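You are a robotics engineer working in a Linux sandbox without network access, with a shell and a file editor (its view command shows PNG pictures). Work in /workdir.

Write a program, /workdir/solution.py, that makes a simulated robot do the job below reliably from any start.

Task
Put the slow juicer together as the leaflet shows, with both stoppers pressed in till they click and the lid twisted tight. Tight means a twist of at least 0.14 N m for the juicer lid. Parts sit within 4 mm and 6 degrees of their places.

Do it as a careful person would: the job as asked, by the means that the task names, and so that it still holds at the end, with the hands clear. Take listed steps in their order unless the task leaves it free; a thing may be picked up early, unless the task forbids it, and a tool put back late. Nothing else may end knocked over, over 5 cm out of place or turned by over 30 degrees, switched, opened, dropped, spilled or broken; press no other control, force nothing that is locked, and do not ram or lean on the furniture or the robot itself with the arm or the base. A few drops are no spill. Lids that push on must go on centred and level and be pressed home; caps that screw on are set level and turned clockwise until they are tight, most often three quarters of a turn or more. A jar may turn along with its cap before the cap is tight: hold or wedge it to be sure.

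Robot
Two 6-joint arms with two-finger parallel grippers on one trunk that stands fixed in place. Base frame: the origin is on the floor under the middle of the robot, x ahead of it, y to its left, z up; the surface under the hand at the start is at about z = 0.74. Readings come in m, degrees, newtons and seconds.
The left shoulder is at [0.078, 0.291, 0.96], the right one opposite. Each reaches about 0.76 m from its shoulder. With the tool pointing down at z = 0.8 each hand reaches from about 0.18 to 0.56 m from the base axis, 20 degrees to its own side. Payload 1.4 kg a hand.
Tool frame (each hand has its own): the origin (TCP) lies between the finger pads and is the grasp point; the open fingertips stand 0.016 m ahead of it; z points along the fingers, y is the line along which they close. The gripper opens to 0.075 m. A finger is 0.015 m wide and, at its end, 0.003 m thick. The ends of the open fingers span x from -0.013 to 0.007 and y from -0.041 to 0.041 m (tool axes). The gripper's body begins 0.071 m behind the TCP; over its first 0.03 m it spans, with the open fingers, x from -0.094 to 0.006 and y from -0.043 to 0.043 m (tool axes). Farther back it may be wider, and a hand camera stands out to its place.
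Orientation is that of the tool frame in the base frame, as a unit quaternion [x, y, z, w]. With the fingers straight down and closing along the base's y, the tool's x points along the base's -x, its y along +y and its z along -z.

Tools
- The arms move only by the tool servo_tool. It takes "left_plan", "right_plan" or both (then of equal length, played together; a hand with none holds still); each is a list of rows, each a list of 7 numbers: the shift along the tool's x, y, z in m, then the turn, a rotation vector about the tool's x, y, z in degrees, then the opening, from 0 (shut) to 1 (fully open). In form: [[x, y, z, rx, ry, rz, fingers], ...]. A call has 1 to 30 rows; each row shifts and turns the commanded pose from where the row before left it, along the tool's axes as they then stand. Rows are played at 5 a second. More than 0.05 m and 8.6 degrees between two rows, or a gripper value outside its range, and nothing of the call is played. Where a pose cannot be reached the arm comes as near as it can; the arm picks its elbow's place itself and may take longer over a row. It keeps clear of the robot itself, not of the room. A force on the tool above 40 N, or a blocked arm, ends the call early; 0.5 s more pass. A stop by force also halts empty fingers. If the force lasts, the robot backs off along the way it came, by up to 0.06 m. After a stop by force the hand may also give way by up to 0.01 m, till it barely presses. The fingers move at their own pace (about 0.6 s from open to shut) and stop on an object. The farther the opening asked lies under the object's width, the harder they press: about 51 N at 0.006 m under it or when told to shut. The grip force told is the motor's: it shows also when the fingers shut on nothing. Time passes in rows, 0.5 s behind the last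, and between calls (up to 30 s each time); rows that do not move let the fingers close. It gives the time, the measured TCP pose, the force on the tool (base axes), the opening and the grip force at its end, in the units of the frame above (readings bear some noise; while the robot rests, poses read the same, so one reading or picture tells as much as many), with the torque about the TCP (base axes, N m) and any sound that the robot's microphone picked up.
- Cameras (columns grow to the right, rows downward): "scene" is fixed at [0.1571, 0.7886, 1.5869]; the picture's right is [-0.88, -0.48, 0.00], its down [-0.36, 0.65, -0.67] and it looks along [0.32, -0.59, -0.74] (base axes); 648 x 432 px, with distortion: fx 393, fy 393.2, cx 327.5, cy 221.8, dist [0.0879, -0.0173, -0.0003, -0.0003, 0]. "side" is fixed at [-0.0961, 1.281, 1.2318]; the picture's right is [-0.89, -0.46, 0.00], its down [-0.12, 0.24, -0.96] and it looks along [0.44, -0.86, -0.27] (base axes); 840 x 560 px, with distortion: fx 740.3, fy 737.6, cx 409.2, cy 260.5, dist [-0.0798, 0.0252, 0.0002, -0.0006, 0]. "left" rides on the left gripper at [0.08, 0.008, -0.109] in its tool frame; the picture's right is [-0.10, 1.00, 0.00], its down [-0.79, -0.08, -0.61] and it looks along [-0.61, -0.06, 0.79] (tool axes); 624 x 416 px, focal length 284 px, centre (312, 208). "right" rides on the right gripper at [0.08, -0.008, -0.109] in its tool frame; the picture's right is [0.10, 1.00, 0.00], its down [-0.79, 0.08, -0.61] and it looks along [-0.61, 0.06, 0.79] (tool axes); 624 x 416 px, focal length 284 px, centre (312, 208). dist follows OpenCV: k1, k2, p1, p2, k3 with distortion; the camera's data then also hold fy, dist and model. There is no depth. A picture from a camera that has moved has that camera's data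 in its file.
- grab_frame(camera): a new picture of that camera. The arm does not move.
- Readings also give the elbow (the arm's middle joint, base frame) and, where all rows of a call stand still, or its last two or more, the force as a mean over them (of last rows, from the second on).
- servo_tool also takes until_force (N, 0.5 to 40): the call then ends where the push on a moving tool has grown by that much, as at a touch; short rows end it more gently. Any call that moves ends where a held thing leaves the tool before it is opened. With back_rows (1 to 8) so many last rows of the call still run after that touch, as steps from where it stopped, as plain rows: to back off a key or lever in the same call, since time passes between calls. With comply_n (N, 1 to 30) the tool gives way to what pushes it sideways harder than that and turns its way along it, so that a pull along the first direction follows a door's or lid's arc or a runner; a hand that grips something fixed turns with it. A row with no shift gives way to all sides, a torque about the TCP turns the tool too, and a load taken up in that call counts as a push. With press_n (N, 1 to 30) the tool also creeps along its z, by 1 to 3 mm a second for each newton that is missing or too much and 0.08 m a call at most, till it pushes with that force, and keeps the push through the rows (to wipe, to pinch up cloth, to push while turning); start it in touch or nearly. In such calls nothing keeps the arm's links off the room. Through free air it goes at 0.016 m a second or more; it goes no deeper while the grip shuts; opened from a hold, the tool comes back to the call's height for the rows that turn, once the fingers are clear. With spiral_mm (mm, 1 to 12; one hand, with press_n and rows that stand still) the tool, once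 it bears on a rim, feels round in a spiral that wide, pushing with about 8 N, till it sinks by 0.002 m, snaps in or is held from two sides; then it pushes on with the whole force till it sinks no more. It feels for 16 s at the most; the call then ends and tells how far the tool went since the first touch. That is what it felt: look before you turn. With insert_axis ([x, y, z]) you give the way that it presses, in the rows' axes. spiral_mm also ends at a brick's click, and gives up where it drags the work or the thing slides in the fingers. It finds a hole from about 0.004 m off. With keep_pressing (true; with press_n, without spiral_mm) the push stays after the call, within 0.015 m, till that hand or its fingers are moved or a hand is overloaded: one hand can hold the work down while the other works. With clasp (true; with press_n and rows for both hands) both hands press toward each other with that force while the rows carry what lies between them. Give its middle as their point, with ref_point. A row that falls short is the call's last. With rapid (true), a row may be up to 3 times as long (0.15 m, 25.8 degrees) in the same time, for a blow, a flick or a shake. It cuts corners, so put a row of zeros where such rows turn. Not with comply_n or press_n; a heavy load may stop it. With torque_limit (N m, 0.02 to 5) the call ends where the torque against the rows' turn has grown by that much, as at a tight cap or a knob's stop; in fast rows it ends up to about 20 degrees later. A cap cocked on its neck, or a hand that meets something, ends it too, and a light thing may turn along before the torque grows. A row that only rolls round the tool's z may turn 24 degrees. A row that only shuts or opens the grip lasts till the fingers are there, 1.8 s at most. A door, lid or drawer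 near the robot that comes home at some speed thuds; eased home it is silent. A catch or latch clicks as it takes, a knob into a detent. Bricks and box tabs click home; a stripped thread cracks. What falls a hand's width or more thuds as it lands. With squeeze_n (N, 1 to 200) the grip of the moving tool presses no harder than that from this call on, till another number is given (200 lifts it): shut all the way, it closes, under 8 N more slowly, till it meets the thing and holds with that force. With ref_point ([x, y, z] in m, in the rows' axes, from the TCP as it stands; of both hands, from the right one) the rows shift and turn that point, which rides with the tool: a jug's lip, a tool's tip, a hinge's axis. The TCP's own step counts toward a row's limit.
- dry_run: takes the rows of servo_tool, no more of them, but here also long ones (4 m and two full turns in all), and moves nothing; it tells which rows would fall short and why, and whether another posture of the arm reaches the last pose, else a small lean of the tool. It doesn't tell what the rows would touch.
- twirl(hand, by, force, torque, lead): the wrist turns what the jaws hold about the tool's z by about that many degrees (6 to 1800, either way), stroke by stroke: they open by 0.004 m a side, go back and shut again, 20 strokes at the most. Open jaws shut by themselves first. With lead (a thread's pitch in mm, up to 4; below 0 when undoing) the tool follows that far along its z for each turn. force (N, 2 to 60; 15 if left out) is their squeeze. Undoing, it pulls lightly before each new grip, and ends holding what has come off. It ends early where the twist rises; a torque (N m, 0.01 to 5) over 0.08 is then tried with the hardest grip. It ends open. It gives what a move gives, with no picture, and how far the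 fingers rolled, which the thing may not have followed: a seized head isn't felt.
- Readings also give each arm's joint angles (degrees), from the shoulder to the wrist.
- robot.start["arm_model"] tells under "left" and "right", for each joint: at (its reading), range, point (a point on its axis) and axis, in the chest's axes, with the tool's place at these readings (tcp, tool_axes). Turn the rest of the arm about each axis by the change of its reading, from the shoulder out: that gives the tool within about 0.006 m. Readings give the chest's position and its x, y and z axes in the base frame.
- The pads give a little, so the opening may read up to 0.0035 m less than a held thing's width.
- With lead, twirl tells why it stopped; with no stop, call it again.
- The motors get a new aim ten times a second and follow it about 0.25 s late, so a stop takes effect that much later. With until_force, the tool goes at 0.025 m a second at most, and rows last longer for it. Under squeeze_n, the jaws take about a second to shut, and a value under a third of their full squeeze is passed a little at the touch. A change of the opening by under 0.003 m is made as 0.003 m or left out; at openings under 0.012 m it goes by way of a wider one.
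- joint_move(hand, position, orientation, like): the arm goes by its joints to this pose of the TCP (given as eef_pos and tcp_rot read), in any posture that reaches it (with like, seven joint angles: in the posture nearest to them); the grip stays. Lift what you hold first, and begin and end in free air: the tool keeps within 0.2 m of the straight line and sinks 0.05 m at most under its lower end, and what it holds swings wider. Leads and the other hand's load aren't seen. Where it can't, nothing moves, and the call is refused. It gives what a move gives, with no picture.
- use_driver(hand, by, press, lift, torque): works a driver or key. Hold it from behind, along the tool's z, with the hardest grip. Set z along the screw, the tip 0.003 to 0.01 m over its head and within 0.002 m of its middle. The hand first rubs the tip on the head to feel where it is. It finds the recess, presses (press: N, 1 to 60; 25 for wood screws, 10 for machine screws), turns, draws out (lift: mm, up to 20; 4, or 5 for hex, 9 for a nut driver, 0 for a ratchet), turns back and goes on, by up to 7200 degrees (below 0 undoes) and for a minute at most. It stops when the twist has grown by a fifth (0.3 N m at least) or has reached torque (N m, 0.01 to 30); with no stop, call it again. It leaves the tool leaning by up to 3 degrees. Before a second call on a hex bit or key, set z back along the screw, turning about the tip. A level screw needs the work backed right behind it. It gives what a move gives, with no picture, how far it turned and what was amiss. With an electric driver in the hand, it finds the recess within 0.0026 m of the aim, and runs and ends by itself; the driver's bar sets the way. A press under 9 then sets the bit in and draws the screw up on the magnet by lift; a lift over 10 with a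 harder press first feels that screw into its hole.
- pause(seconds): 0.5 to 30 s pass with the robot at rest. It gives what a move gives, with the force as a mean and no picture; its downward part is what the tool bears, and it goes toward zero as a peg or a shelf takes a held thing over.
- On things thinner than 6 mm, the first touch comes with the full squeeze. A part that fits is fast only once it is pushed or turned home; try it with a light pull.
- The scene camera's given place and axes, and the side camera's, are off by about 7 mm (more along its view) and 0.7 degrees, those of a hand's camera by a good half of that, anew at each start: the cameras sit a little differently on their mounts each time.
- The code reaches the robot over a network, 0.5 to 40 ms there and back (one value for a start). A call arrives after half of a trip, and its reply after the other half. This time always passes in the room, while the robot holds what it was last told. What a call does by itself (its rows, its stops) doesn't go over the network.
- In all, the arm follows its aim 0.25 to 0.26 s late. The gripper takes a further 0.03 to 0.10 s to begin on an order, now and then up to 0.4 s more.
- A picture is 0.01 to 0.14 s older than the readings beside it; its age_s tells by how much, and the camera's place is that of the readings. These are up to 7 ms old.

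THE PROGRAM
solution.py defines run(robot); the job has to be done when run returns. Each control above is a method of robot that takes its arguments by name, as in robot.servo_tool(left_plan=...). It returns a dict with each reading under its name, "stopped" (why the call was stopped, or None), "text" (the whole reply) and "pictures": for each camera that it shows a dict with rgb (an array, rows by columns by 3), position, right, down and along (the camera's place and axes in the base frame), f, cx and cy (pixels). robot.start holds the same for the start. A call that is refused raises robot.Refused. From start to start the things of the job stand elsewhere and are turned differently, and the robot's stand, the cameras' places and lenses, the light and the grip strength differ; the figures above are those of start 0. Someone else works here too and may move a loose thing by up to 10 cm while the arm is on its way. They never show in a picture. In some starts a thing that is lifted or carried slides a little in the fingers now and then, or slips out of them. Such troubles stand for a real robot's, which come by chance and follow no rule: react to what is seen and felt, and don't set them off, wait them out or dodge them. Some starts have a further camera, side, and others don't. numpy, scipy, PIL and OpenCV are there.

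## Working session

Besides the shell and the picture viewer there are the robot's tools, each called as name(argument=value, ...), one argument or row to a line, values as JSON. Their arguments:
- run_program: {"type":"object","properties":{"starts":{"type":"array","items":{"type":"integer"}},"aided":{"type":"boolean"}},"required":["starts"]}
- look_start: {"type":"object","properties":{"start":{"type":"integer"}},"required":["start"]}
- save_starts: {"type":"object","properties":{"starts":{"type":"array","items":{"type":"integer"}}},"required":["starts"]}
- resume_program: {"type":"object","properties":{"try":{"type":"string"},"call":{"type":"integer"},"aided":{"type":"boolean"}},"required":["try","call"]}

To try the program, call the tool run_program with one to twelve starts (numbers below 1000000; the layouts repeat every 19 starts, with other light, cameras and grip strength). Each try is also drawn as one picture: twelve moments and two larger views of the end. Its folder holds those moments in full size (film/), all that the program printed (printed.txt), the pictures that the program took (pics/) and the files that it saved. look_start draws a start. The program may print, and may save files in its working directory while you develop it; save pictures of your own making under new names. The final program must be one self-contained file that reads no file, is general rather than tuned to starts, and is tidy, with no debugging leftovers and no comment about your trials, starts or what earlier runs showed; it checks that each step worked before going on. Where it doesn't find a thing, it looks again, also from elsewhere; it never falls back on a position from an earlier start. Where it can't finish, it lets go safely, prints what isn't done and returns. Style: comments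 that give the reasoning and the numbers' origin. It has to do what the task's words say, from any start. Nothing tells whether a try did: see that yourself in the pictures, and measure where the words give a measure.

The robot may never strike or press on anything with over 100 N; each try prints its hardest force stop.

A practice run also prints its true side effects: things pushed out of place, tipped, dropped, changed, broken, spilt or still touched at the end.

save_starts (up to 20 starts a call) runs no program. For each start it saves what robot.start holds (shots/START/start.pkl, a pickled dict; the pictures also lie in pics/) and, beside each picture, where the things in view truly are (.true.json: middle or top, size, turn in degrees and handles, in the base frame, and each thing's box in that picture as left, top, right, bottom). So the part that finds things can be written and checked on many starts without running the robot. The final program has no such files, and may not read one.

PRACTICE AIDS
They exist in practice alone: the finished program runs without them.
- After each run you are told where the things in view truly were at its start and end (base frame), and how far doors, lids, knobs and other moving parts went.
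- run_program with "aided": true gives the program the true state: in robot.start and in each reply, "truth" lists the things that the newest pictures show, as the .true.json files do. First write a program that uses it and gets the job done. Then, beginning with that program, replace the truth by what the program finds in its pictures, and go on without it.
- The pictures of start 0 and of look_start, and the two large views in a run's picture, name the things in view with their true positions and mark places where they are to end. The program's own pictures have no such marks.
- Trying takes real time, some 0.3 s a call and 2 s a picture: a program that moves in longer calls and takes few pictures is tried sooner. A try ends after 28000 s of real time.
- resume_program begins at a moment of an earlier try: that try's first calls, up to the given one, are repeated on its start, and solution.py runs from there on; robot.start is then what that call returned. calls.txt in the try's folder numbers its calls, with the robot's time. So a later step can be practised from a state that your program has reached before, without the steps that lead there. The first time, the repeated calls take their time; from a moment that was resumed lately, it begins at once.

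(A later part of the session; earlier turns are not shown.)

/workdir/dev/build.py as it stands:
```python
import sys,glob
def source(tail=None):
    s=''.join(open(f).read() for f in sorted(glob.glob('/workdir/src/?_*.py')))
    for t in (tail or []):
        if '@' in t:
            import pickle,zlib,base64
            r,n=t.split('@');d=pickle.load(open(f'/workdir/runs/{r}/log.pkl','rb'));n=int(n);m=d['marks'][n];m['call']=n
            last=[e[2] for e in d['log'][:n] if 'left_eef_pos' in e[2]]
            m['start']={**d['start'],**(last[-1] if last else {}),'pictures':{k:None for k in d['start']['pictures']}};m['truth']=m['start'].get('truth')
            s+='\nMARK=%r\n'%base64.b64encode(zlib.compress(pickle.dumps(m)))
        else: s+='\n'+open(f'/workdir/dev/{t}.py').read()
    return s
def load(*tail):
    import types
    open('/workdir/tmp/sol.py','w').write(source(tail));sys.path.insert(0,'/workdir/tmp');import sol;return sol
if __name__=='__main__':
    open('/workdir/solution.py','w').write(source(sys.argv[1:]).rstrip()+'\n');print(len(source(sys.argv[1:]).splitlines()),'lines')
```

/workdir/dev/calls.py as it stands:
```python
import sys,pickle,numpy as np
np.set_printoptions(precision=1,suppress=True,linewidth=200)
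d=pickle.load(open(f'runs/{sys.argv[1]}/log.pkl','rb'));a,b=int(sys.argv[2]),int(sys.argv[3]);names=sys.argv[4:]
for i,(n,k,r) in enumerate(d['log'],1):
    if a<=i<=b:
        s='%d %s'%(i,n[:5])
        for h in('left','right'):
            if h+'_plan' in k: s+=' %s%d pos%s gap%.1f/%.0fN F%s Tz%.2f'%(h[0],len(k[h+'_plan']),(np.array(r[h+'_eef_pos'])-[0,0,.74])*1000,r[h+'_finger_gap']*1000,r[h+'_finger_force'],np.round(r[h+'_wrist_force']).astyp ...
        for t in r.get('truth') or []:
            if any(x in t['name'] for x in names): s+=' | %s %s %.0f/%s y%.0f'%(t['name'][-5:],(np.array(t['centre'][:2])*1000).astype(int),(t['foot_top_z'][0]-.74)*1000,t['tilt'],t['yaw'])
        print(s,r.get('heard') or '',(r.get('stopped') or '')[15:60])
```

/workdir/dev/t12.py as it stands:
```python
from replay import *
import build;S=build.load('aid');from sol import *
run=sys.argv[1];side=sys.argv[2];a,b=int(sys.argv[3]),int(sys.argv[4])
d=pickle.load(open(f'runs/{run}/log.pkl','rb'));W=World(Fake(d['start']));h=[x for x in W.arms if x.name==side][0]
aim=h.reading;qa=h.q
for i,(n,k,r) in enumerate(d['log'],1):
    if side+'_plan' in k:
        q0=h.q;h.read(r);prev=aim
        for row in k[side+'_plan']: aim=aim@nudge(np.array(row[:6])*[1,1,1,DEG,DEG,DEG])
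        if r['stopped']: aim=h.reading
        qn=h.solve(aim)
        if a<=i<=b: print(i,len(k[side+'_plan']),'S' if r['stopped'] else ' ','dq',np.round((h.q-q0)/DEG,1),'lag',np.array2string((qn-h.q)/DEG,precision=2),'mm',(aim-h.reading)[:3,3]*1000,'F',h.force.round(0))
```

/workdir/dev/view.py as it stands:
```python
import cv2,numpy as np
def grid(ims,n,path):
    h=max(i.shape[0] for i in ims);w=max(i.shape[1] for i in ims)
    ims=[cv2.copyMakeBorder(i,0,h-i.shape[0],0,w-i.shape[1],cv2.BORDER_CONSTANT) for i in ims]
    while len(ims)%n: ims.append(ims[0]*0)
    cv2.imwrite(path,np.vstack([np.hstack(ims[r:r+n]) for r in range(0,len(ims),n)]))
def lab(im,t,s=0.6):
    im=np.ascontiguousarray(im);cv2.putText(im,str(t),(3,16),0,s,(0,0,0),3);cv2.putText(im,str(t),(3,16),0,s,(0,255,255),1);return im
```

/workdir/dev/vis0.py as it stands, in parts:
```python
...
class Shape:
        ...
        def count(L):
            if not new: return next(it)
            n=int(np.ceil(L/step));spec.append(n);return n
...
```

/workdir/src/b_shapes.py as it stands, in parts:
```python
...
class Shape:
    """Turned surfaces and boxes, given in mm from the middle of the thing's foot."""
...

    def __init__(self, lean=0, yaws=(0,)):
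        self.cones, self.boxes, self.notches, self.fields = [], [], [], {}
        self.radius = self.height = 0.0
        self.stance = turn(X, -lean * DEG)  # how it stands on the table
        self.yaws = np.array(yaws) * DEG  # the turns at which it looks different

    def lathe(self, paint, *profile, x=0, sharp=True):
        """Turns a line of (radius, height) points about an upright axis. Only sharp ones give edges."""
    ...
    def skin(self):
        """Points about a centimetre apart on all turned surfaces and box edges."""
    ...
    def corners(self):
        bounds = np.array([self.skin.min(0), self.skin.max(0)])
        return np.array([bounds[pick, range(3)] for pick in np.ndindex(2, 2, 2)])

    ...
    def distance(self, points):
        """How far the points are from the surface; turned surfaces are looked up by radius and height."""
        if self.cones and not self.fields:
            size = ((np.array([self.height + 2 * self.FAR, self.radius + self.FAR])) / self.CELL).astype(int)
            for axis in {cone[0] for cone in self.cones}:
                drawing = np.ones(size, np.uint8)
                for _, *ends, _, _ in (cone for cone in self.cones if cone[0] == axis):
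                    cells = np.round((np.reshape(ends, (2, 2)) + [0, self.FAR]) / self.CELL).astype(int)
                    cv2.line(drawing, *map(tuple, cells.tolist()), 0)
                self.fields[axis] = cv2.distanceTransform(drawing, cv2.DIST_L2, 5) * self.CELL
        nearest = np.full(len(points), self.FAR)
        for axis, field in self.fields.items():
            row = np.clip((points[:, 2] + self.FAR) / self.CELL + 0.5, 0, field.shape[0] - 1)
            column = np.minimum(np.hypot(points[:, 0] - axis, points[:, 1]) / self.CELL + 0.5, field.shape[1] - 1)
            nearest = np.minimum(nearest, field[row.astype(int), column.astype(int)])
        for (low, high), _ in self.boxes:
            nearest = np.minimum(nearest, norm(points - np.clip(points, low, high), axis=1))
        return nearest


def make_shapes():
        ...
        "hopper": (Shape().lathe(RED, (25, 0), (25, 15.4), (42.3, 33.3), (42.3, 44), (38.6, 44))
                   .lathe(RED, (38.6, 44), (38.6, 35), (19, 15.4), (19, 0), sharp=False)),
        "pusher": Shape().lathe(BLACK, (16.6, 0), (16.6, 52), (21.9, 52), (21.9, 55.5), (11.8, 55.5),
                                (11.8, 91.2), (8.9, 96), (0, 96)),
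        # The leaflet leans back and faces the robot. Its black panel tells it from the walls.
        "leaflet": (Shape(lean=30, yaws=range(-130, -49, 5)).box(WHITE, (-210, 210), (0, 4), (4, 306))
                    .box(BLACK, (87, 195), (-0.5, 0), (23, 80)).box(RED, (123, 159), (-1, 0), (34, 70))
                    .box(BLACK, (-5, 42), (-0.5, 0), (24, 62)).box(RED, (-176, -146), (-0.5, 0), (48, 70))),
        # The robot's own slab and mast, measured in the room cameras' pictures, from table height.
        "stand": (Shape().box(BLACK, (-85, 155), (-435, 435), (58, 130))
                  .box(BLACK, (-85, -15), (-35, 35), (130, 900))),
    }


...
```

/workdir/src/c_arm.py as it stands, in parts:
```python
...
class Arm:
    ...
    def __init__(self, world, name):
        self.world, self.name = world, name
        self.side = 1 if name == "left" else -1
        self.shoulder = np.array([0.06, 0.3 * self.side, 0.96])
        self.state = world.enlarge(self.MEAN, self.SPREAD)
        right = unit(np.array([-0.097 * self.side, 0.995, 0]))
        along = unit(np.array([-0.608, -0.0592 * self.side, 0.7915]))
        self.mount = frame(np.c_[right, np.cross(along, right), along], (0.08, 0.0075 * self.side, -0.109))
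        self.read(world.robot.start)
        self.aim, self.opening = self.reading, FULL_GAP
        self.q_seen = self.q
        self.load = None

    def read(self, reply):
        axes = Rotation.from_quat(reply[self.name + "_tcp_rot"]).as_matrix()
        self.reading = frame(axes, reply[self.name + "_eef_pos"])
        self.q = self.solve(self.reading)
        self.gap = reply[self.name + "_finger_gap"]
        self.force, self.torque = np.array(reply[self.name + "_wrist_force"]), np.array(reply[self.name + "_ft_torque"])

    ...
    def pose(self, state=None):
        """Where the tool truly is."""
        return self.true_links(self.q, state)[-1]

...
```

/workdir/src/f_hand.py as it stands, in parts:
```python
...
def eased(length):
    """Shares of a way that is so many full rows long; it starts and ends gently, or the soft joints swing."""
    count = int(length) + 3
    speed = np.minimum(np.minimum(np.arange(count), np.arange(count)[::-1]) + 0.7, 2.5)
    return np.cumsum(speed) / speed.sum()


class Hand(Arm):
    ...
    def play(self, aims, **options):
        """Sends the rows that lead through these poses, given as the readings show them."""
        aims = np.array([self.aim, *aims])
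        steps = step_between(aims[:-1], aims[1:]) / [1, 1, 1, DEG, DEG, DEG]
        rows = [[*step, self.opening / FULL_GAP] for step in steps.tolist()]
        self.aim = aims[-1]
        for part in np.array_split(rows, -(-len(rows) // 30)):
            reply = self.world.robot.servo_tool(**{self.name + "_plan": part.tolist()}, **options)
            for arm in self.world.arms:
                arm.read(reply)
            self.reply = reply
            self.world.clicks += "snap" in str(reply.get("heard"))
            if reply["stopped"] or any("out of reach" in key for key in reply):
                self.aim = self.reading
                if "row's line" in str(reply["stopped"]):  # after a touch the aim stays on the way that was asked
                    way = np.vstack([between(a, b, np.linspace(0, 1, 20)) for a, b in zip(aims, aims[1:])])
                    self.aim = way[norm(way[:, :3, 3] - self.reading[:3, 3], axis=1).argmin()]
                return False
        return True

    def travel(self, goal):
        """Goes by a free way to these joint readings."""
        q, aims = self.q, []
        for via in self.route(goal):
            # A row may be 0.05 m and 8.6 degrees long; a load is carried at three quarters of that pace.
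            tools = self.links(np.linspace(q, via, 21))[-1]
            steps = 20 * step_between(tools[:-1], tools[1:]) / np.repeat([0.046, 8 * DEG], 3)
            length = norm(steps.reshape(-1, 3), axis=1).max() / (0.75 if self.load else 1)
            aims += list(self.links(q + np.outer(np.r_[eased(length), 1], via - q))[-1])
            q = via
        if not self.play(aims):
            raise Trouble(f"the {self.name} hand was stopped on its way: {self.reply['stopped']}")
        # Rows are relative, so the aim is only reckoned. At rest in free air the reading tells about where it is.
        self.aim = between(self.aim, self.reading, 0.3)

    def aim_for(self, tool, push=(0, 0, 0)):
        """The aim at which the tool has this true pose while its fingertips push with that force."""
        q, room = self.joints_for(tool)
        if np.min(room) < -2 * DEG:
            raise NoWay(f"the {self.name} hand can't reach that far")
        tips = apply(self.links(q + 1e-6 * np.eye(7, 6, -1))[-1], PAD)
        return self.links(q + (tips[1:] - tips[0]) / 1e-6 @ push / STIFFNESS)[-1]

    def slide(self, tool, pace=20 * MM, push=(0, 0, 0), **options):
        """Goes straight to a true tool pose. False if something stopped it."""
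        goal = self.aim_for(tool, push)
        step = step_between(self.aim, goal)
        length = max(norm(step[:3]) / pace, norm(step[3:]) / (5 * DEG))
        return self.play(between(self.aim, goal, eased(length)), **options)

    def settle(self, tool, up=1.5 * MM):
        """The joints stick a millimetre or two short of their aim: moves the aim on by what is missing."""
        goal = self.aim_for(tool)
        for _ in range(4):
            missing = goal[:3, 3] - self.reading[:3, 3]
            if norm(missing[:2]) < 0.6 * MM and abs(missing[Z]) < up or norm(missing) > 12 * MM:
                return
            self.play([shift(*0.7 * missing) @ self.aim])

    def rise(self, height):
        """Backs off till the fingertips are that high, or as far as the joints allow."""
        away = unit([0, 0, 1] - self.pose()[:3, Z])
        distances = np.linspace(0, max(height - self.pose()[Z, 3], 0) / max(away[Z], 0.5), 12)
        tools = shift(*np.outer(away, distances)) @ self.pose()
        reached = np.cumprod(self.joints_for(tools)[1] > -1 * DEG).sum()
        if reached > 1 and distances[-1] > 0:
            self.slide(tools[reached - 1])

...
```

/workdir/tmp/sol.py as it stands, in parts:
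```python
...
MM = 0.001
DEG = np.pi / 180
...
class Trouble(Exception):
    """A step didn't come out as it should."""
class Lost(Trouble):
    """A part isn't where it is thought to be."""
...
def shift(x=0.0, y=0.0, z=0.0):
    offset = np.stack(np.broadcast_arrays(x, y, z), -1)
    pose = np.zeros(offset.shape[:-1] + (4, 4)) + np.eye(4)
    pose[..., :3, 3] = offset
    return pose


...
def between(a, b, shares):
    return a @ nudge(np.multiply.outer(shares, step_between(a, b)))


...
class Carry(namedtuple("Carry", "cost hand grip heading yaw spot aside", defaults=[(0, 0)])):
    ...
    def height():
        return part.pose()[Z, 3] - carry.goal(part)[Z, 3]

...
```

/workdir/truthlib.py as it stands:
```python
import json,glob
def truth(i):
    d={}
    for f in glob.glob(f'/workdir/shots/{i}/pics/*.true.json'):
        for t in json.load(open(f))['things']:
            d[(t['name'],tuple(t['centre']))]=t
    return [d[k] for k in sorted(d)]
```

resume_program(
  try="019_start38",
  call=87,
  aided=true,
)

```text
start 38: the program ran to its end; ended at 274 s after 68 calls; force stops 0; side effects: none; picture: runs/020_start38/film.png
truly, at the start (base frame, m): juicer base middle [0.589, 0.145, 0.818], turned -80.0 degrees; juice cup middle [0.389, -0.37, 0.783], turned 37.0 degrees; pulp cup middle [0.348, 0.374, 0.783], turned 19.0 degrees; cup sieve middle [0.416, 0.01, 0.752], turned -77.0 degrees; juicer bowl middle [0.642, 0.453, 0.769], turned -129.0 degrees; shaft seal middle [0.369, -0.072, 0.744], turned -175.0 degrees; wiper cage middle [0.454, 0.376, 0.773], turned -88.0 degrees; juicing screen middle [0.441, 0.55, 0.779], turned 132.0 degrees; auger middle [0.385, 0.232, 0.784], turned -171.0 degrees; hopper middle [0.531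, -0.33, 0.762], turned -109.0 degrees; pusher middle [0.494, -0.144, 0.788], turned 0.0 degrees; spout stopper middle [0.431, 0.075, 0.75], turned -13.0 degrees; spout stopper middle [0.328, 0.063, 0.75], turned -126.0 degrees; juicer lid middle [0.62, -0.164, 0.792], turned -167.0 degrees
truly, at the end (base frame, m): juicer base middle [0.589, 0.145, 0.818], turned -80.0 degrees; juice cup middle [0.604, 0.046, 0.798], turned 106.0 degrees; pulp cup middle [0.571, 0.241, 0.795], turned -51.0 degrees; cup sieve middle [0.608, 0.054, 0.838], turned -72.0 degrees; juicer bowl middle [0.642, 0.453, 0.769], turned -129.0 degrees; shaft seal middle [0.369, -0.072, 0.744], turned -175.0 degrees; wiper cage middle [0.454, 0.376, 0.773], turned -88.0 degrees; juicing screen middle [0.441, 0.55, 0.779], turned 132.0 degrees; auger middle [0.385, 0.232, 0.784], turned -171.0 degrees; hopper middle [0.531, -0.33, 0.762], turned -109.0 degrees; pusher middle [0.494, -0.144, 0.788], turned 0.0 degrees; spout stopper middle [0.431, 0.075, 0.75], turned -13.0 degrees; spout stopper middle [0.328, 0.063, 0.75], turned -126.0 degrees; juicer lid middle [0.62, -0.164, 0.792], turned -167.0 degrees
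sieve tilt 40.000000000000014
   over {} 104 t 158.7 F [7. 4. 0.] gap 57.1 off [ 0.4 -0.4 17.8]  sieve 100/0 [ 16. -99.] []
   down 105 t 161.0 F [5. 3. 5.] gap 57.1 off [ 2.1  2.1 -2. ]  sieve 83/0 [ 19. -95.] []
   over {} 108 t 163.8 F [-3. -2. -1.] gap 57.1 off [ 1.2 -0.3 15.3]  sieve 98/1 [ 17. -98.] []
   down 109 t 166.1 F [3. 2. 5.] gap 57.1 off [ 2.1  2.8 -3.3]  sieve 83/1 [ 20. -95.] []
   over {'spiral_mm': 6} 112 t 168.8 F [-3. -2. -1.] gap 57.1 off [ 3.5  0.1 14.7]  sieve 97/2 [ 19. -98.] []
   down 113 t 187.1 F [2. 2. 5.] gap 57.1 off [ 2.2 -3.  -4.8]  sieve 83/2 [ 20. -98.] [('the right tool went since the first touch', '[-0.0025, -0.0035, -0.0014]')]
   over {'spiral_mm': 5} 116 t 189.9 F [6. 3. 2.] gap 57.1 off [ -5.9 -10.4   8.9]  sieve 91/3 [  12. -107.] []
   down 117 t 207.7 F [1. 2. 6.] gap 57.1 off [ 3.4 -1.9 -0.4]  sieve 81/10 [ 19. -97.] [('the right tool went since the first touch', '[0.0042, 0.0085, -0.0071]')]
sie? [127 the sieve isn't where it was] [155 the sieve is nowhere to be seen standing]
calls 155 real 137 cpu 15
```

```bash
cd /workdir && grep -l "flat\|pressed" runs/*/printed.txt; grep -n -A26 "^seal\|seal" runs/013_start7/printed.txt | cut -c1-170 | head -70
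```

```text
runs/010_start7/printed.txt
runs/013_start7/printed.txt
1:   down 135 F [ 0. -0.  2.] gap 24.5 tcp [ -6.    1.7 176.6] seal 159/1[-1.  1.]
2:   down 136 F [ 3. -1.  3.] gap 25.4 tcp [ -6.2   1.7 171.9] seal 154/1[-1.  0.]
3:   squeezed 137 F [ 3. -0.  3.] gap 25.7 tcp [ -6.2   1.3 171.8] seal 154/1[-1.  0.]
4:   push 138 F [1. 0. 9.] gap 25.9 tcp [ -6.1   1.3 167.3] seal 151/1[0. 0.]
5:   push 139 F [0. 0. 9.] gap 25.9 tcp [ -6.4   1.  159.8] seal 144/1[0. 0.]
6:   push 140 F [-3.  2.  8.] gap 25.9 tcp [ -6.5   0.6 151.2] seal 136/1[0. 0.]
7:   push 141 F [-2. -0. 10.] gap 25.9 tcp [ -6.3   1.4 149.2] seal 134/1[0. 0.]
8:   open 143 F [-1.  0.  0.] gap 35.8 tcp [ -6.    1.2 150.2] seal 133/1[0. 0.]
9:   above 149 F [ 0. -1.  0.] gap 18.2 tcp [ -3.    0.7 160.8] seal 133/1[0. 0.]
10-   [150] stopped in row 4 (left hand): the force on the tool changed by as much as was asked; the commanded pose now li 
11:   touch 150 F [ 3. -1.  3.] gap 18.2 tcp [ -3.   -0.1 158.9] seal 133/1[0. 0.]
12:   flat 151 F [ 1. -2. 13.] gap 18.2 tcp [ -4.2   1.1 151. ] seal 129/0[0. 0.]
13:   up 152 F [-2.  0. -1.] gap 18.2 tcp [ -2.1  -0.1 160. ] seal 129/0[0. 0.]
14-done      [154] est-seat [-0.6 -0.1  2.3] lean 0.5 err [-0.3 -0.1  1.6] true foot 129 tilt 0 yaw 100.0 q 0.56 n 50 jar 23
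15-== cage left tilt 35 cost 2.5 call 154
16-lifted    [163] err [-0.5  0.7 -0.8] true foot 38 tilt 0 yaw -109.0 q 0.64 n 566 jar 2 gap 3.4 F [ 0. -0. -2.]
17-      shift in hand [-0.6 -0.9  0.   0.   0.2 -1.8]
18-over      [165] est-seat [ 1.5  0.9 70.4] lean 0.7 err [-0.1 -0.9 -1.5] true foot 199 tilt 1 yaw -139.0 q 0.49 n 568 jar 1
19-entry     [169] est-seat [ 0.5  0.9 59.7] lean 0.7 err [-0.1  0.  -1.1] true foot 189 tilt 1 yaw -139.0 q 0.54 n 565 jar 1 gap 3.4 F [-3.  1. -1.]
20-down      [171] est-seat [ 0.1 -0.4 -0.4] lean 0.6 err [ 0.5 -0.1 -1.2] true foot 129 tilt 0 yaw -139.0 q 0.49 n 559 jar 1 gap 3.4 F [-1.  1.  2.]
21-left      [174] est-seat [-0.3 -0.4 -0.3] lean 0.2 err [ 0.3 -0.1 -1.2] true foot 129 tilt 0 yaw -139.0 q 0.59 n 475 jar 0
22-== screen left tilt 35 cost 3.1 call 174
23-lifted    [183] err [-0.5  0.7 -1.1] true foot 36 tilt 0 yaw -153.0 q 0.81 n 249 jar 1 gap 2.9 F [-0.  0. -2.]
24-      shift in hand [1.2 0.4 0.3 0.2 0.3 0. ]
25-over      [185] est-seat [-1.2  0.4 78.7] lean 0.3 err [ 0.4 -0.2 -1.1] true foot 208 tilt 0 yaw 159.0 q 0.74 n 238 jar 0
26-entry     [188] est-seat [-0.4 -0.  34.1] lean 0.4 err [ 0.1  0.4 -1.7] true foot 164 tilt 1 yaw 159.0 q 0.68 n 187 jar 0 gap 2.9 F [-4.  1. -1.]
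27-   [189] stopped in row 12 (left hand): the force on the tool changed by as much as was asked; the commanded pose now l 
28-down      [190] est-seat [ 0.2 -0.4 -0.5] lean 0.6 err [-0.4  0.2 -1.3] true foot 129 tilt 1 yaw 159.0 q 0.60 n 162 jar 5 gap 2.9 F [-2.  1. -0.]
29-left      [193] est-seat [ 0.2  0.5 -0.7] lean 0.2 err [-0.3 -1.2 -1.5] true foot 129 tilt 0 yaw 159.0 q 0.65 n 139 jar 2
30-== auger left tilt 40 cost 1.2 call 193
31-lifted    [202] err [-0.4 -0.4 -0.8] true foot 33 tilt 1 yaw 83.0 q 0.68 n 47 jar 0 gap 17.1 F [ 0.  0. -3.]
32-      shift in hand [-0.   0.3  0.3 -0.2 -0.2 -0. ]
33-over      [204] est-seat [-3.7  0.8 83. ] lean 1.0 err [ 0.2 -0.5 -1.5] true foot 220 tilt 1 yaw 101.0 q 0.52 n 47 jar 0
34-entry     [210] est-seat [-1.2  1.3 24.5] lean 1.1 err [-0.2 -0.1 -2. ] true foot 161 tilt 1 yaw 101.0 q 0.71 n 14 jar 0 gap 17.1 F [ 0. -1. -1.]
35-   [211] stopped in row 7 (left hand): the force on the tool changed by as much as was asked; the commanded pose now li 
36-down      [212] est-seat [ 0.8 -1.1 15.7] lean 0.2 err [ 0.2 -1.  -1.8] true foot 152 tilt 1 yaw 100.0 q 0.31 n 16 jar -1 gap 17.1 F [-2.  0. -1.]
37-   pushed 213 F [ 2. -1.  9.] gap 17.1 tcp [ -5.2   2.7 237.6] auger 152/1[1. 0.]
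38-left      [217] est-seat [ 0.6 -1.3 15.7] lean 0.6 err [ 0.1 -1.  -1.8] true foot 152 tilt 1 yaw 100.0 q 0.77 n 35 jar 0
39-== pulp stopper left tilt 30 cost 1.0 call 217
```

```bash
cd /workdir && python3 dev/calls.py 019_start40 141 159 seal; echo;python3 dev/calls.py 019_start42 162 181 seal
```

```text
141 servo l16 pos[425.2 -18.2 222.4] gap25.2/2N F[-1  1  0] Tz0.02 |  seal [429 -14] 200/0 y101  
142 grab_ |  seal [429 -14] 200/0 y101  
143 servo l4 pos[423.7 -17.2 184.9] gap25.2/1N F[-2  1  0] Tz0.04 |  seal [427 -12] 162/1 y102  
144 grab_ |  seal [427 -12] 162/1 y102  
145 servo l1 pos[422.3 -17.  185.4] gap25.2/2N F[ 3 -4  0] Tz0.02 |  seal [426 -11] 162/1 y102  
146 servo l5 pos[421.9 -16.6 176.2] gap25.2/2N F[0 0 1] Tz-0.02 |  seal [426 -11] 154/1 y102  
147 grab_ |  seal [426 -11] 154/1 y102  
148 servo l1 pos[422.4 -16.5 175.7] gap25.5/35N F[-3  2 -3] Tz0.01 |  seal [426 -12] 153/2 y101  
149 servo l13 pos[422.9 -17.1 156.4] gap25.8/32N F[-1  0 14] Tz-0.02 |  seal [427 -13] 137/1 y101  
150 servo l3 pos[423.3 -17.4 158.4] gap25.8/32N F[ 0 -1  6] Tz0.01 |  seal [427 -13] 137/1 y101  
151 servo l1 pos[422.7 -17.3 156.9] gap37.7/0N F[-3  2 -1] Tz0.00 |  seal [427 -13] 137/1 y101  
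152 servo l3 pos[427.3 -21.8 168.8] gap37.7/0N F[-2  2  0] Tz0.05 |  seal [427 -13] 137/1 y101  
153 servo l1 pos[426.9 -20.7 168.4] gap17.7/0N F[-1  1 -1] Tz0.05 |  seal [427 -13] 137/1 y101  
154 grab_ |  seal [427 -13] 137/1 y101  
155 servo l1 pos[426.7 -20.7 167.7] gap17.7/0N F[ 1 -1  0] Tz0.02 |  seal [427 -13] 137/1 y101  
156 servo l11 pos[424.  -19.2 158.5] gap17.7/0N F[-2  1 15] Tz0.01 |  seal [427 -12] 128/15 y100  
157 servo l4 pos[426.3 -20.3 165.7] gap17.7/0N F[ 0 -1  0] Tz0.01 |  seal [427 -12] 128/15 y100  
158 servo l5 pos[421.1 -14.4 213.4] gap17.7/0N F[-2  0 -2] Tz-0.03 |  seal [427 -12] 128/15 y100  
159 grab_ |  seal [427 -12] 128/15 y100  

162 grab_ |  seal [496   1] 159/1 y179  
163 servo l1 pos[494.6   7.8 182.6] gap24.6/3N F[ 1  0 -2] Tz0.04 |  seal [496   1] 161/1 y179  
164 servo l1 pos[495.    8.6 182.3] gap24.6/2N F[ 0  0 -1] Tz-0.04 |  seal [497   2] 161/1 y179  
165 servo l5 pos[494.3   9.2 180.6] gap24.6/2N F[ 2 -2  1] Tz0.04 |  seal [496   2] 159/1 y179  2 (left hand): the force on the tool changed 
166 servo l4 pos[494.    9.3 173.7] gap25.1/5N F[ 2 -1  0] Tz0.01 |  seal [496   3] 152/1 y179  
167 grab_ |  seal [496   3] 152/1 y179  
168 servo l1 pos[495.2   9.  175. ] gap25.7/31N F[0 0 1] Tz-0.03 |  seal [497   2] 154/1 y179  
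169 servo l13 pos[494.    8.8 151.6] gap25.7/30N F[-2  2  7] Tz0.02 |  seal [496   2] 132/1 y179  
170 servo l3 pos[494.6   8.4 153.4] gap25.7/30N F[-1  2  1] Tz-0.02 |  seal [496   2] 132/1 y179  
171 servo l1 pos[494.4   8.7 154. ] gap37.8/0N F[-2  1 -1] Tz-0.02 |  seal [496   2] 132/1 y179  
172 servo l3 pos[498.7   5.2 166.7] gap37.8/0N F[-3  2 -1] Tz-0.04 |  seal [496   2] 132/1 y179  
173 servo l1 pos[498.7   5.8 165. ] gap17.8/0N F[ 0 -1  0] Tz-0.01 |  seal [496   2] 132/1 y179  
174 grab_ |  seal [496   2] 132/1 y179  
175 servo l1 pos[497.8   5.2 163.3] gap17.8/0N F[ 2 -2  2] Tz-0.05 |  seal [496   2] 132/1 y179  
176 servo l1 pos[497.9   6.6 163.4] gap17.8/0N F[ 3 -2  0] Tz0.01 |  seal [496   2] 132/1 y179  
177 servo l1 pos[497.8   5.5 162.8] gap17.8/0N F[-5  3 -1] Tz0.03 |  seal [496   2] 132/1 y179  
178 servo l11 pos[494.1   9.1 152.8] gap17.8/0N F[-4  3 10] Tz-0.04 |  seal [496   2] 128/10 y180  
179 servo l4 pos[499.5   5.  165.7] gap17.8/0N F[ 4 -2  1] Tz0.02 |  seal [496   2] 128/10 y180  
180 servo l5 pos[492.5  12.  215.1] gap17.8/0N F[ 5 -4  1] Tz0.04 |  seal [496   2] 128/10 y180  
181 grab_ |  seal [496   2] 128/10 y180  
```

```bash
cd /workdir && grep -h -i "left the\|slip" runs/*/printed.txt runs/*/trace.txt | cut -c1-260 | head; grep -h "!!" runs/019*/trace.txt; cat runs/019_start40/trace.txt | sed -n '59,200p' | cut -c1-160 | grep -v "stopped in row"
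```

```text
   [37] stopped in row 4 (left hand): the held thing left the tool; the commanded pose is now the measured one {'stopped in row 4 (left hand)': 'the held thing left the tool; the commanded pose is now the measured one'}
   [173] stopped in row 1 (left hand): the held thing left the tool; the commanded pose is now the measured one {'stopped in row 1 (left hand)': 'the held thing left the tool; the commanded pose is now the measured one'}
<run_path>.Trouble: the left hand was stopped on its way: stopped in row 1 (left hand): the held thing left the tool; the commanded pose is now the measured one
  !! 216 confirm Lost the seal isn't where it was
  !! 241 seek Trouble the seal is nowhere to be seen standing
  !! 226 key_auger Trouble the auger doesn't drop onto the shaft
  !! 136 confirm Lost the seal isn't where it was
  !! 290 confirm Lost the pulp stopper isn't where it was
  !! 305 confirm Lost the pulp stopper isn't where it was
  !! 320 confirm Lost the pulp stopper isn't where it was
  !! 335 confirm Lost the pulp stopper isn't where it was
  !! 350 confirm Lost the pulp stopper isn't where it was
  !! 365 confirm Lost the pulp stopper isn't where it was
  !! 374 assemble Trouble the pulp stopper isn't in its place
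  !! 146 confirm Lost the seal isn't where it was
  !! 160 confirm Lost the seal isn't where it was
  !! 174 confirm Lost the seal isn't where it was
  !! 188 confirm Lost the seal isn't where it was
  !! 202 confirm Lost the seal isn't where it was
  !! 216 confirm Lost the seal isn't where it was
  !! 221 assemble Trouble the seal isn't in its place
== 159 cage left tilt25 cost2.5 
    look 161 q0.55 n467 j1 L1  at[354. 179.   0.] err[-2  0 -1] foot0 tilt0 gap21.8
    look 163 q0.53 n526 j1 L1  at[354. 179.   0.] err[-2  0 -1] foot0 tilt0 gap21.8
    look 165 q0.48 n558 j1 L1  at[354. 180.   0.] err[-2  0 -1] foot0 tilt0 gap21.8
    look 172 q0.48 n557 j1 L1  at[354. 180.  40.] err[-2  0 -1] foot40 tilt0 gap4.1
    look 174 q0.54 n415 j0 L1  off[ 0.5  2.8 71.6] lean0 err[ 0 -1 -1] foot200 tilt0 gap4.1
    look 176 q0.55 n432 j0 L1  off[-0.9  0.7 58.1] lean0 err[ 0 -1 -1] foot186 tilt0 gap4.1
    look 178 q0.44 n489 j1 L1  off[-0.8  0.4 -0.3] lean0 err[ 0 -1 -1] foot129 tilt0 gap4.1
  descend 178 True aside [0. 0.] F [-1.  1. -0.]
    look 182 q0.55 n439 j0 L1  off[-0.7  1.   0.1] lean0 err[ 0  0 -1] foot129 tilt0 gap14.3
  moved 182 cage True
== 182 screen left tilt25 cost3.9 
    look 184 q0.73 n210 j1 L1  at[239. 320.   0.] err[-3  0 -1] foot0 tilt0 gap22.1
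    look 186 q0.73 n234 j1 L1  at[239. 320.   0.] err[-3  0 -1] foot0 tilt0 gap22.1
    look 188 q0.72 n252 j0 L1  at[239. 320.   0.] err[-3  0 -1] foot0 tilt0 gap22.1
    look 193 q0.73 n236 j1 L1  at[238. 318.  40.] err[-2 -1  0] foot39 tilt0 gap2.7
    look 195 q0.71 n220 j1 L1  off[-0.9  1.9 82.6] lean0 err[ 0  0 -1] foot212 tilt0 gap2.7
    look 197 q0.65 n184 j1 L1  off[-1.8  2.3 31.6] lean1 err[ 0  0 -1] foot160 tilt0 gap2.7
    look 200 q0.50 n155 j5 L1  off[-0.5  0.9 -0.5] lean1 err[ 0  0 -1] foot129 tilt0 gap2.7
  descend 200 True aside [0. 0.] F [ 2. -2.  4.]
    look 204 q0.53 n141 j1 L1  off[-0.8  1.7 -0.4] lean0 err[ 0  0 -1] foot129 tilt0 gap13.9
  moved 204 screen True
== 204 auger left tilt45 cost3.0 
    look 206 q0.77 n36 j1 L1  at[ 208. -225.   -0.] err[ 1 -2 -1] foot0 tilt0 gap35.7
    look 208 q0.70 n53 j1 L1  at[ 208. -225.   -0.] err[ 1 -2 -1] foot0 tilt0 gap35.7
    look 210 q0.60 n73 j0 L1  at[ 208. -225.   -0.] err[ 1 -2 -1] foot0 tilt0 gap35.7
    look 214 q0.72 n45 j1 L1  at[ 207. -219.   36.] err[ 1 -2  0] foot34 tilt1 gap17.0
    look 216 q0.46 n44 j0 L1  off[-4.1  3.7 83.1] lean1 err[ 1  0 -1] foot220 tilt1 gap17.0
    look 218 q0.51 n12 j0 L1  off[-2.   1.  23.4] lean1 err[ 0  0 -1] foot161 tilt1 gap17.0
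    look 221 q0.37 n15 j4 L1  off[ 0.3  0.  14.6] lean0 err[ 1  0 -2] foot152 tilt0 gap17.0
  descend 221 True aside [0. 0.] F [-1.  0. -0.]
    look 226 q0.37 n13 j0 L1  off[ 0.9 -1.6  3.5] lean1 err[ 1 -2 -2] foot141 tilt1 gap17.0
  descend 226 False aside [0 0] F [-1.  1.  6.]
  !! 226 key_auger Trouble the auger doesn't drop onto the shaft
END the auger doesn't drop onto the shaft
```

```bash
cd /workdir && python3 - <<'E'
import pickle,glob,collections,re
c=collections.Counter()
for f in glob.glob('runs/*/log.pkl'):
    try: d=pickle.load(open(f,'rb'))
    except Exception as e: continue
    for e in d['log'] if isinstance(d,dict) and 'log' in d else []:
        r=e[2]
        if r.get('stopped'): c[re.sub(r'\d+','N',r['stopped'])]+=1
        for k in r:
            if not k.startswith(('left','right','chest','stopped')) and k not in('text','time','truth','pictures'): c['KEY '+re.sub(r'\d+','N',k)+': '+re.sub(r'[\d.]+','N',str(r[k]))[:200]]+=1
for k,v in c.most_common(): print(v,k)
E
timeout 500 python3 dev/t4.py 1 10
```

```text
1 23s  pulpcup:l25/1 juicecu:r25/7>l35/5 sieve:l35/1 bowl:l20/6>l20/2 seal:l25/3 cage:l30/3 screen:l35/4 auger:l55/3 pulpsto:l25/1 juicest:l40/5 lid:l55/4 hopper:r60/5 pusher:l55/2
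10 17s  pulpcup:l25/1 juicecu:l35/4 sieve:l35/1 bowl:l20/5>l20/2 seal:l25/3 cage:l30/2 screen:l30/4 auger:l70/4 pulpsto:r40/1 juicest:l35/2 lid:l55/3 hopper:r25/5>l40/2 pusher:l50/1Traceback (most recent call last):
  File "<stdin>", line 7, in <module>
KeyError: 2
```

```bash
cd /workdir && cat dev/t11.py; grep -n -B6 "!! 290\|!! 136" runs/019_start42/trace.txt | cut -c1-150; grep -n -B8 "!! 146" runs/019_start46/trace.txt | cut -c1-250
```

```text
from replay import *
import build,time;S=build.load('aid');from sol import *
from view import *
W,v,d=at_call(S,'019_start42',290);p=W.parts['pulp stopper'];W.study(v);f=W.fit_part(v,p,1);print(f.quality,f.support,f.in_sight,getattr(f,'jar',0),f.good,p.misses)
u=v.pixels(apply(f.pose,[0,0,.01]));cv2.imwrite('tmp/a.png',cv2.getRectSubPix(draw_fits(v.rgb,[f],5),(600,400),tuple(u*5))[::-1,::-1])
W,v,d=at_call(S,'019_start46',140);h=W.arms[0];st=SHAPES['stand']
for tag,fr in(('nominal',np.array(h.links(h.q))),('true',h.true_links(h.q))):
    b=hand_balls(.046);pl,r=h.link_balls(fr);P=np.vstack([apply(fr[-1],b[:,:3]),pl]);R=np.r_[b[:,3],r];dd=st.distance(P-[0,0,TABLE])-R;dd[len(b):][LINK_BALLS[:,0]<2]=1;i=dd.argmin();print(tag,dd[i]*1000,P[i]*1000,b[i]*1000 if i<len(b) else LINK_BALLS[i-len(b)])
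42-   [128] stopped in row 2 (left hand): the force on the tool changed by as much as was asked; the c 
43-    look 130 q0.51 n267 j3 L1  off[-0.1  0.7  0.9] lean1 err[ 0  2 -1] foot125 tilt1 gap3.0
44-  descend 130 True aside [0. 0.] F [ 3. -1.  3.]
45-    look 134 q0.54 n211 j0 L1  off[-0.4  0.5  0.7] lean0 err[0 2 0] foot125 tilt0 gap13.2
46-  moved 134 bowl True
47-== 134 seal left tilt25 cost3.8 
48:  !! 136 confirm Lost the seal isn't where it was
--
115-  finished 280  off[ 1.1 -0.3  1.6] lean0 err[ 1  0 -2] foot140 tilt0 F [-4. -2.  3.] T [-0.7  0.5  0. ]
116-    look 284 q0.74 n38 j4 L1  off[0.1 0.7 0.9] lean2 err[ 1  1 -2] foot137 tilt3 gap27.3
117-  moved 284 auger True
118-== 284 pulp stopper right tilt50 cost1.8 
119-    look 286 q0.61 n61 j1 L1  at[ 364. -121.   -0.] err[-1  0 -1] foot0 tilt0 gap41.3
120-    look 288 q0.48 n59 j0 L1  at[ 364. -121.   -0.] err[-1  0 -1] foot0 tilt0 gap41.3
121:  !! 290 confirm Lost the pulp stopper isn't where it was
45-    look 137 q0.61 n219 j0 L1  off[-1.   0.   0.5] lean0 err[-1  0  0] foot125 tilt0 gap13.0
46-  moved 137 bowl True
47-== 137 seal left tilt25 cost4.0 
48-    look 139 q0.58 n64 j2 L1  at[213.  22.  -0.] err[-1  0 -1] foot0 tilt0 gap46.0
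49-   [140]  {'left hand out of reach, approached as far as the arm can': "row 2 (row 2: the arm would meet the robot's body; short by 0.008 m and 0.0 degrees)"}
50-    look 141 q0.57 n64 j1 L1  at[213.  22.  -0.] err[-1  0 -1] foot0 tilt0 gap46.0
51-   [142]  {'left hand out of reach, approached as far as the arm can': "row 1 (row 1: the arm would meet the robot's body; short by 0.005 m and 0.0 degrees)"}
52-    look 143 q0.56 n64 j1 L1  at[213.  22.  -0.] err[-1  0 -1] foot0 tilt0 gap46.0
53:  !! 146 confirm Lost the seal isn't where it was
```

```bash
cd /workdir && python3 - <<'E'
import re
def sub(f,a,b,n=1):
    s=open(f).read();assert s.count(a)>=1,(f,a);open(f,'w').write(s.replace(a,b) if n==0 else s.replace(a,b,n))
# stand margin
sub('src/b_shapes.py','def __init__(self, lean=0, yaws=(0,)):','def __init__(self, lean=0, yaws=(0,), margin=0):')
sub('src/b_shapes.py',"        self.yaws = np.array(yaws) * DEG  # the turns at which it looks different\n","        self.yaws = np.array(yaws) * DEG  # the turns at which it looks different\n        self.margin = margin * MM  # how much farther the hands keep off it\n")
sub('src/b_shapes.py',"        return nearest\n","        return nearest - self.margin\n")
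sub('src/b_shapes.py','''from table height.
        "stand": (Shape().box''','''from table height.
        # The arm's own guard halts it about 2 cm before them.
        "stand": (Shape(margin=20).box''')
sub('src/b_shapes.py',"        bounds = np.array([self.skin.min(0), self.skin.max(0)])","        bounds = np.array([self.skin.min(0) - self.margin, self.skin.max(0) + self.margin])")
# hand
sub('src/c_arm.py',"        self.load = None\n","        self.load, self.trim = None, np.zeros(3)\n")
s=open('src/f_hand.py').read()
a=s.index('    def settle(');b=s.index('    def rise(')
s=s[:a]+'''    def steer(self, tool):
        """A slide through free air. Friction leaves the joints short of their aim; the next slide makes up for it."""
        self.slide(tool)
        missing = self.aim_for(tool)[:3, 3] - self.reading[:3, 3]
        self.trim += 0.6 * np.clip(missing, -4 * MM, 4 * MM)
        return missing

'''+s[b:]
s=s.replace("        goal = self.aim_for(tool, push)\n        step","        goal = shift(*self.trim) @ self.aim_for(tool, push)\n        step")
s=s.replace("        self.aim = between(self.aim, self.reading, 0.3)\n","        self.aim, self.trim = between(self.aim, self.reading, 0.3), np.zeros(3)\n")
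a=s.index('            if reply["stopped"] or any(');b=s.index('    def travel(')
s=s[:a]+'''            if reply["stopped"] or any("out of reach" in key for key in reply):
                self.aim = self.reading
                if self.load and "left the tool" in str(reply["stopped"]):
                    raise Lost(f"the {self.load.name} has slipped out of the fingers")
                raise Trouble(f"the {self.name} hand was held up: {reply['stopped'] or 'out of reach'}")

'''+s[b:]
s=s.replace('''        if not self.play(aims):
            raise Trouble(f"the {self.name} hand was stopped on its way: {self.reply['stopped']}")
''','''        self.play(aims)
''')
s=s.replace('''        """Goes straight to a true tool pose. False if something stopped it."""''','''        """Goes straight to a true tool pose."""''')
s=s.replace("        return self.play(between(self.aim, goal, eased(length)), **options)","        self.play(between(self.aim, goal, eased(length)))")
s=s.replace("def slide(self, tool, pace=20 * MM, push=(0, 0, 0), **options):","def slide(self, tool, pace=20 * MM, push=(0, 0, 0)):")
s=s.replace("            self.reply = reply\n","")
open('src/f_hand.py','w').write(s)
E
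sed -n '/def play/,/def aim_for/p' src/f_hand.py
```

```text
    def play(self, aims, **options):
        """Sends the rows that lead through these poses, given as the readings show them."""
        aims = np.array([self.aim, *aims])
        steps = step_between(aims[:-1], aims[1:]) / [1, 1, 1, DEG, DEG, DEG]
        rows = [[*step, self.opening / FULL_GAP] for step in steps.tolist()]
        self.aim = aims[-1]
        for part in np.array_split(rows, -(-len(rows) // 30)):
            reply = self.world.robot.servo_tool(**{self.name + "_plan": part.tolist()}, **options)
            for arm in self.world.arms:
                arm.read(reply)
            self.world.clicks += "snap" in str(reply.get("heard"))
            if reply["stopped"] or any("out of reach" in key for key in reply):
                self.aim = self.reading
                if self.load and "left the tool" in str(reply["stopped"]):
                    raise Lost(f"the {self.load.name} has slipped out of the fingers")
                raise Trouble(f"the {self.name} hand was held up: {reply['stopped'] or 'out of reach'}")

    def travel(self, goal):
        """Goes by a free way to these joint readings."""
        q, aims = self.q, []
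        for via in self.route(goal):
            # A row may be 0.05 m and 8.6 degrees long; a load is carried at three quarters of that pace.
            tools = self.links(np.linspace(q, via, 21))[-1]
            steps = 20 * step_between(tools[:-1], tools[1:]) / np.repeat([0.046, 8 * DEG], 3)
            length = norm(steps.reshape(-1, 3), axis=1).max() / (0.75 if self.load else 1)
            aims += list(self.links(q + np.outer(np.r_[eased(length), 1], via - q))[-1])
            q = via
        self.play(aims)
        # Rows are relative, so the aim is only reckoned. At rest in free air the reading tells about where it is.
        self.aim, self.trim = between(self.aim, self.reading, 0.3), np.zeros(3)

    def aim_for(self, tool, push=(0, 0, 0)):
```

```bash
cd /workdir && python3 dev/t12.py 019_start46 left 131 156 | cut -c1-200
```

```text
131 1   dq [ 0.1 -0.   0.  -0.  -0.1  0. ] lag [-0.03  0.55 -1.38  0.73 -0.17  0.12] mm [ 1.7 -1.5  2.3] F [ 0. -0. -1.]
132 12 S dq [ 0.1 -0.6  9.3 -8.8  0.2  0.1] lag [0. 0. 0. 0. 0. 0.] mm [0. 0. 0.] F [-1.  1.  0.]
134 3   dq [-0.   0.  -0.1  0.1 -0.  -0. ] lag [ 0.16 -0.43  0.76 -0.31  0.22  0.02] mm [-1.9  0.5 -0.4] F [ 4. -3.  1.]
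135 1   dq [ 0.1  0.  -0.  -0.   0.   0.1] lag [ 0.08 -0.48  0.77 -0.28  0.2  -0.06] mm [-1.7  1.1 -0.1] F [-0.  1. -1.]
136 5   dq [ 0.8 -0.6 -9.9 10.8 -0.   0.7] lag [ 0.05 -1.1   1.34 -0.35  0.4  -0.01] mm [-2.7  2.7  1.7] F [-1.  1. -1.]
138 21   dq [ 24.6 -21.9  71.4 -56.7 -25.6 -68. ] lag [ 0.03 -0.46  0.77 -0.19 -0.28 -0.12] mm [-2.6  2.5 -0.7] F [ 1. -0.  0.]
140 4   dq [ 0.1  1.2  0.1 -1.5 -0.1 -0. ] lag [ 0.71  4.18  1.67 -5.76 -0.01  0.47] mm [ -4.1  -1.5 -22. ] F [-0.  2.  0.]
142 5   dq [ 0. -0.  0. -0.  0.  0.] lag [  1.76  14.38   2.07 -16.48   0.1    1.44] mm [ -6.6  -9.3 -64.8] F [1. 2. 1.]
144 1   dq [-0.   0.   0.1 -0.3 -0.2 -0. ] lag [  1.77  14.34   1.94 -16.14   0.33   1.47] mm [ -6.3  -8.7 -64.5] F [0. 0. 0.]
145 4   dq [-0.1 -6.5 -3.9 10.5  0.  -0.2] lag [  1.73  12.24   4.24 -16.62   0.02   1.45] mm [ -5.8 -10.7 -63.9] F [ 1. -1. -2.]
147 1   dq [-0.2 -0.4  0.3 -0.2 -0.4 -0. ] lag [  1.96  12.63   3.92 -16.4    0.38   1.48] mm [ -5.8 -11.2 -64.7] F [ 0. -1. -0.]
152 9   dq [-0.4  4.7  4.2 -8.9 -0.3 -0.4] lag [  2.13  14.65   1.95 -16.3    0.62   1.85] mm [ -6.7 -10.2 -65.1] F [-1.  0.  0.]
154 4   dq [ 0.2  0.5  0.2 -0.7  0.1  0.2] lag [  2.89  21.29   0.63 -21.53   0.87   2.5 ] mm [ -7.8 -16.4 -89.9] F [ 1. -2. -0.]
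156 5   dq [ 0.1  0.1 -0.2  0.3  0.1  0. ] lag [  4.32  33.3   -3.   -30.02   1.58   3.88] mm [  -9.6  -27.8 -136.1] F [-0.  0.  0.]
```

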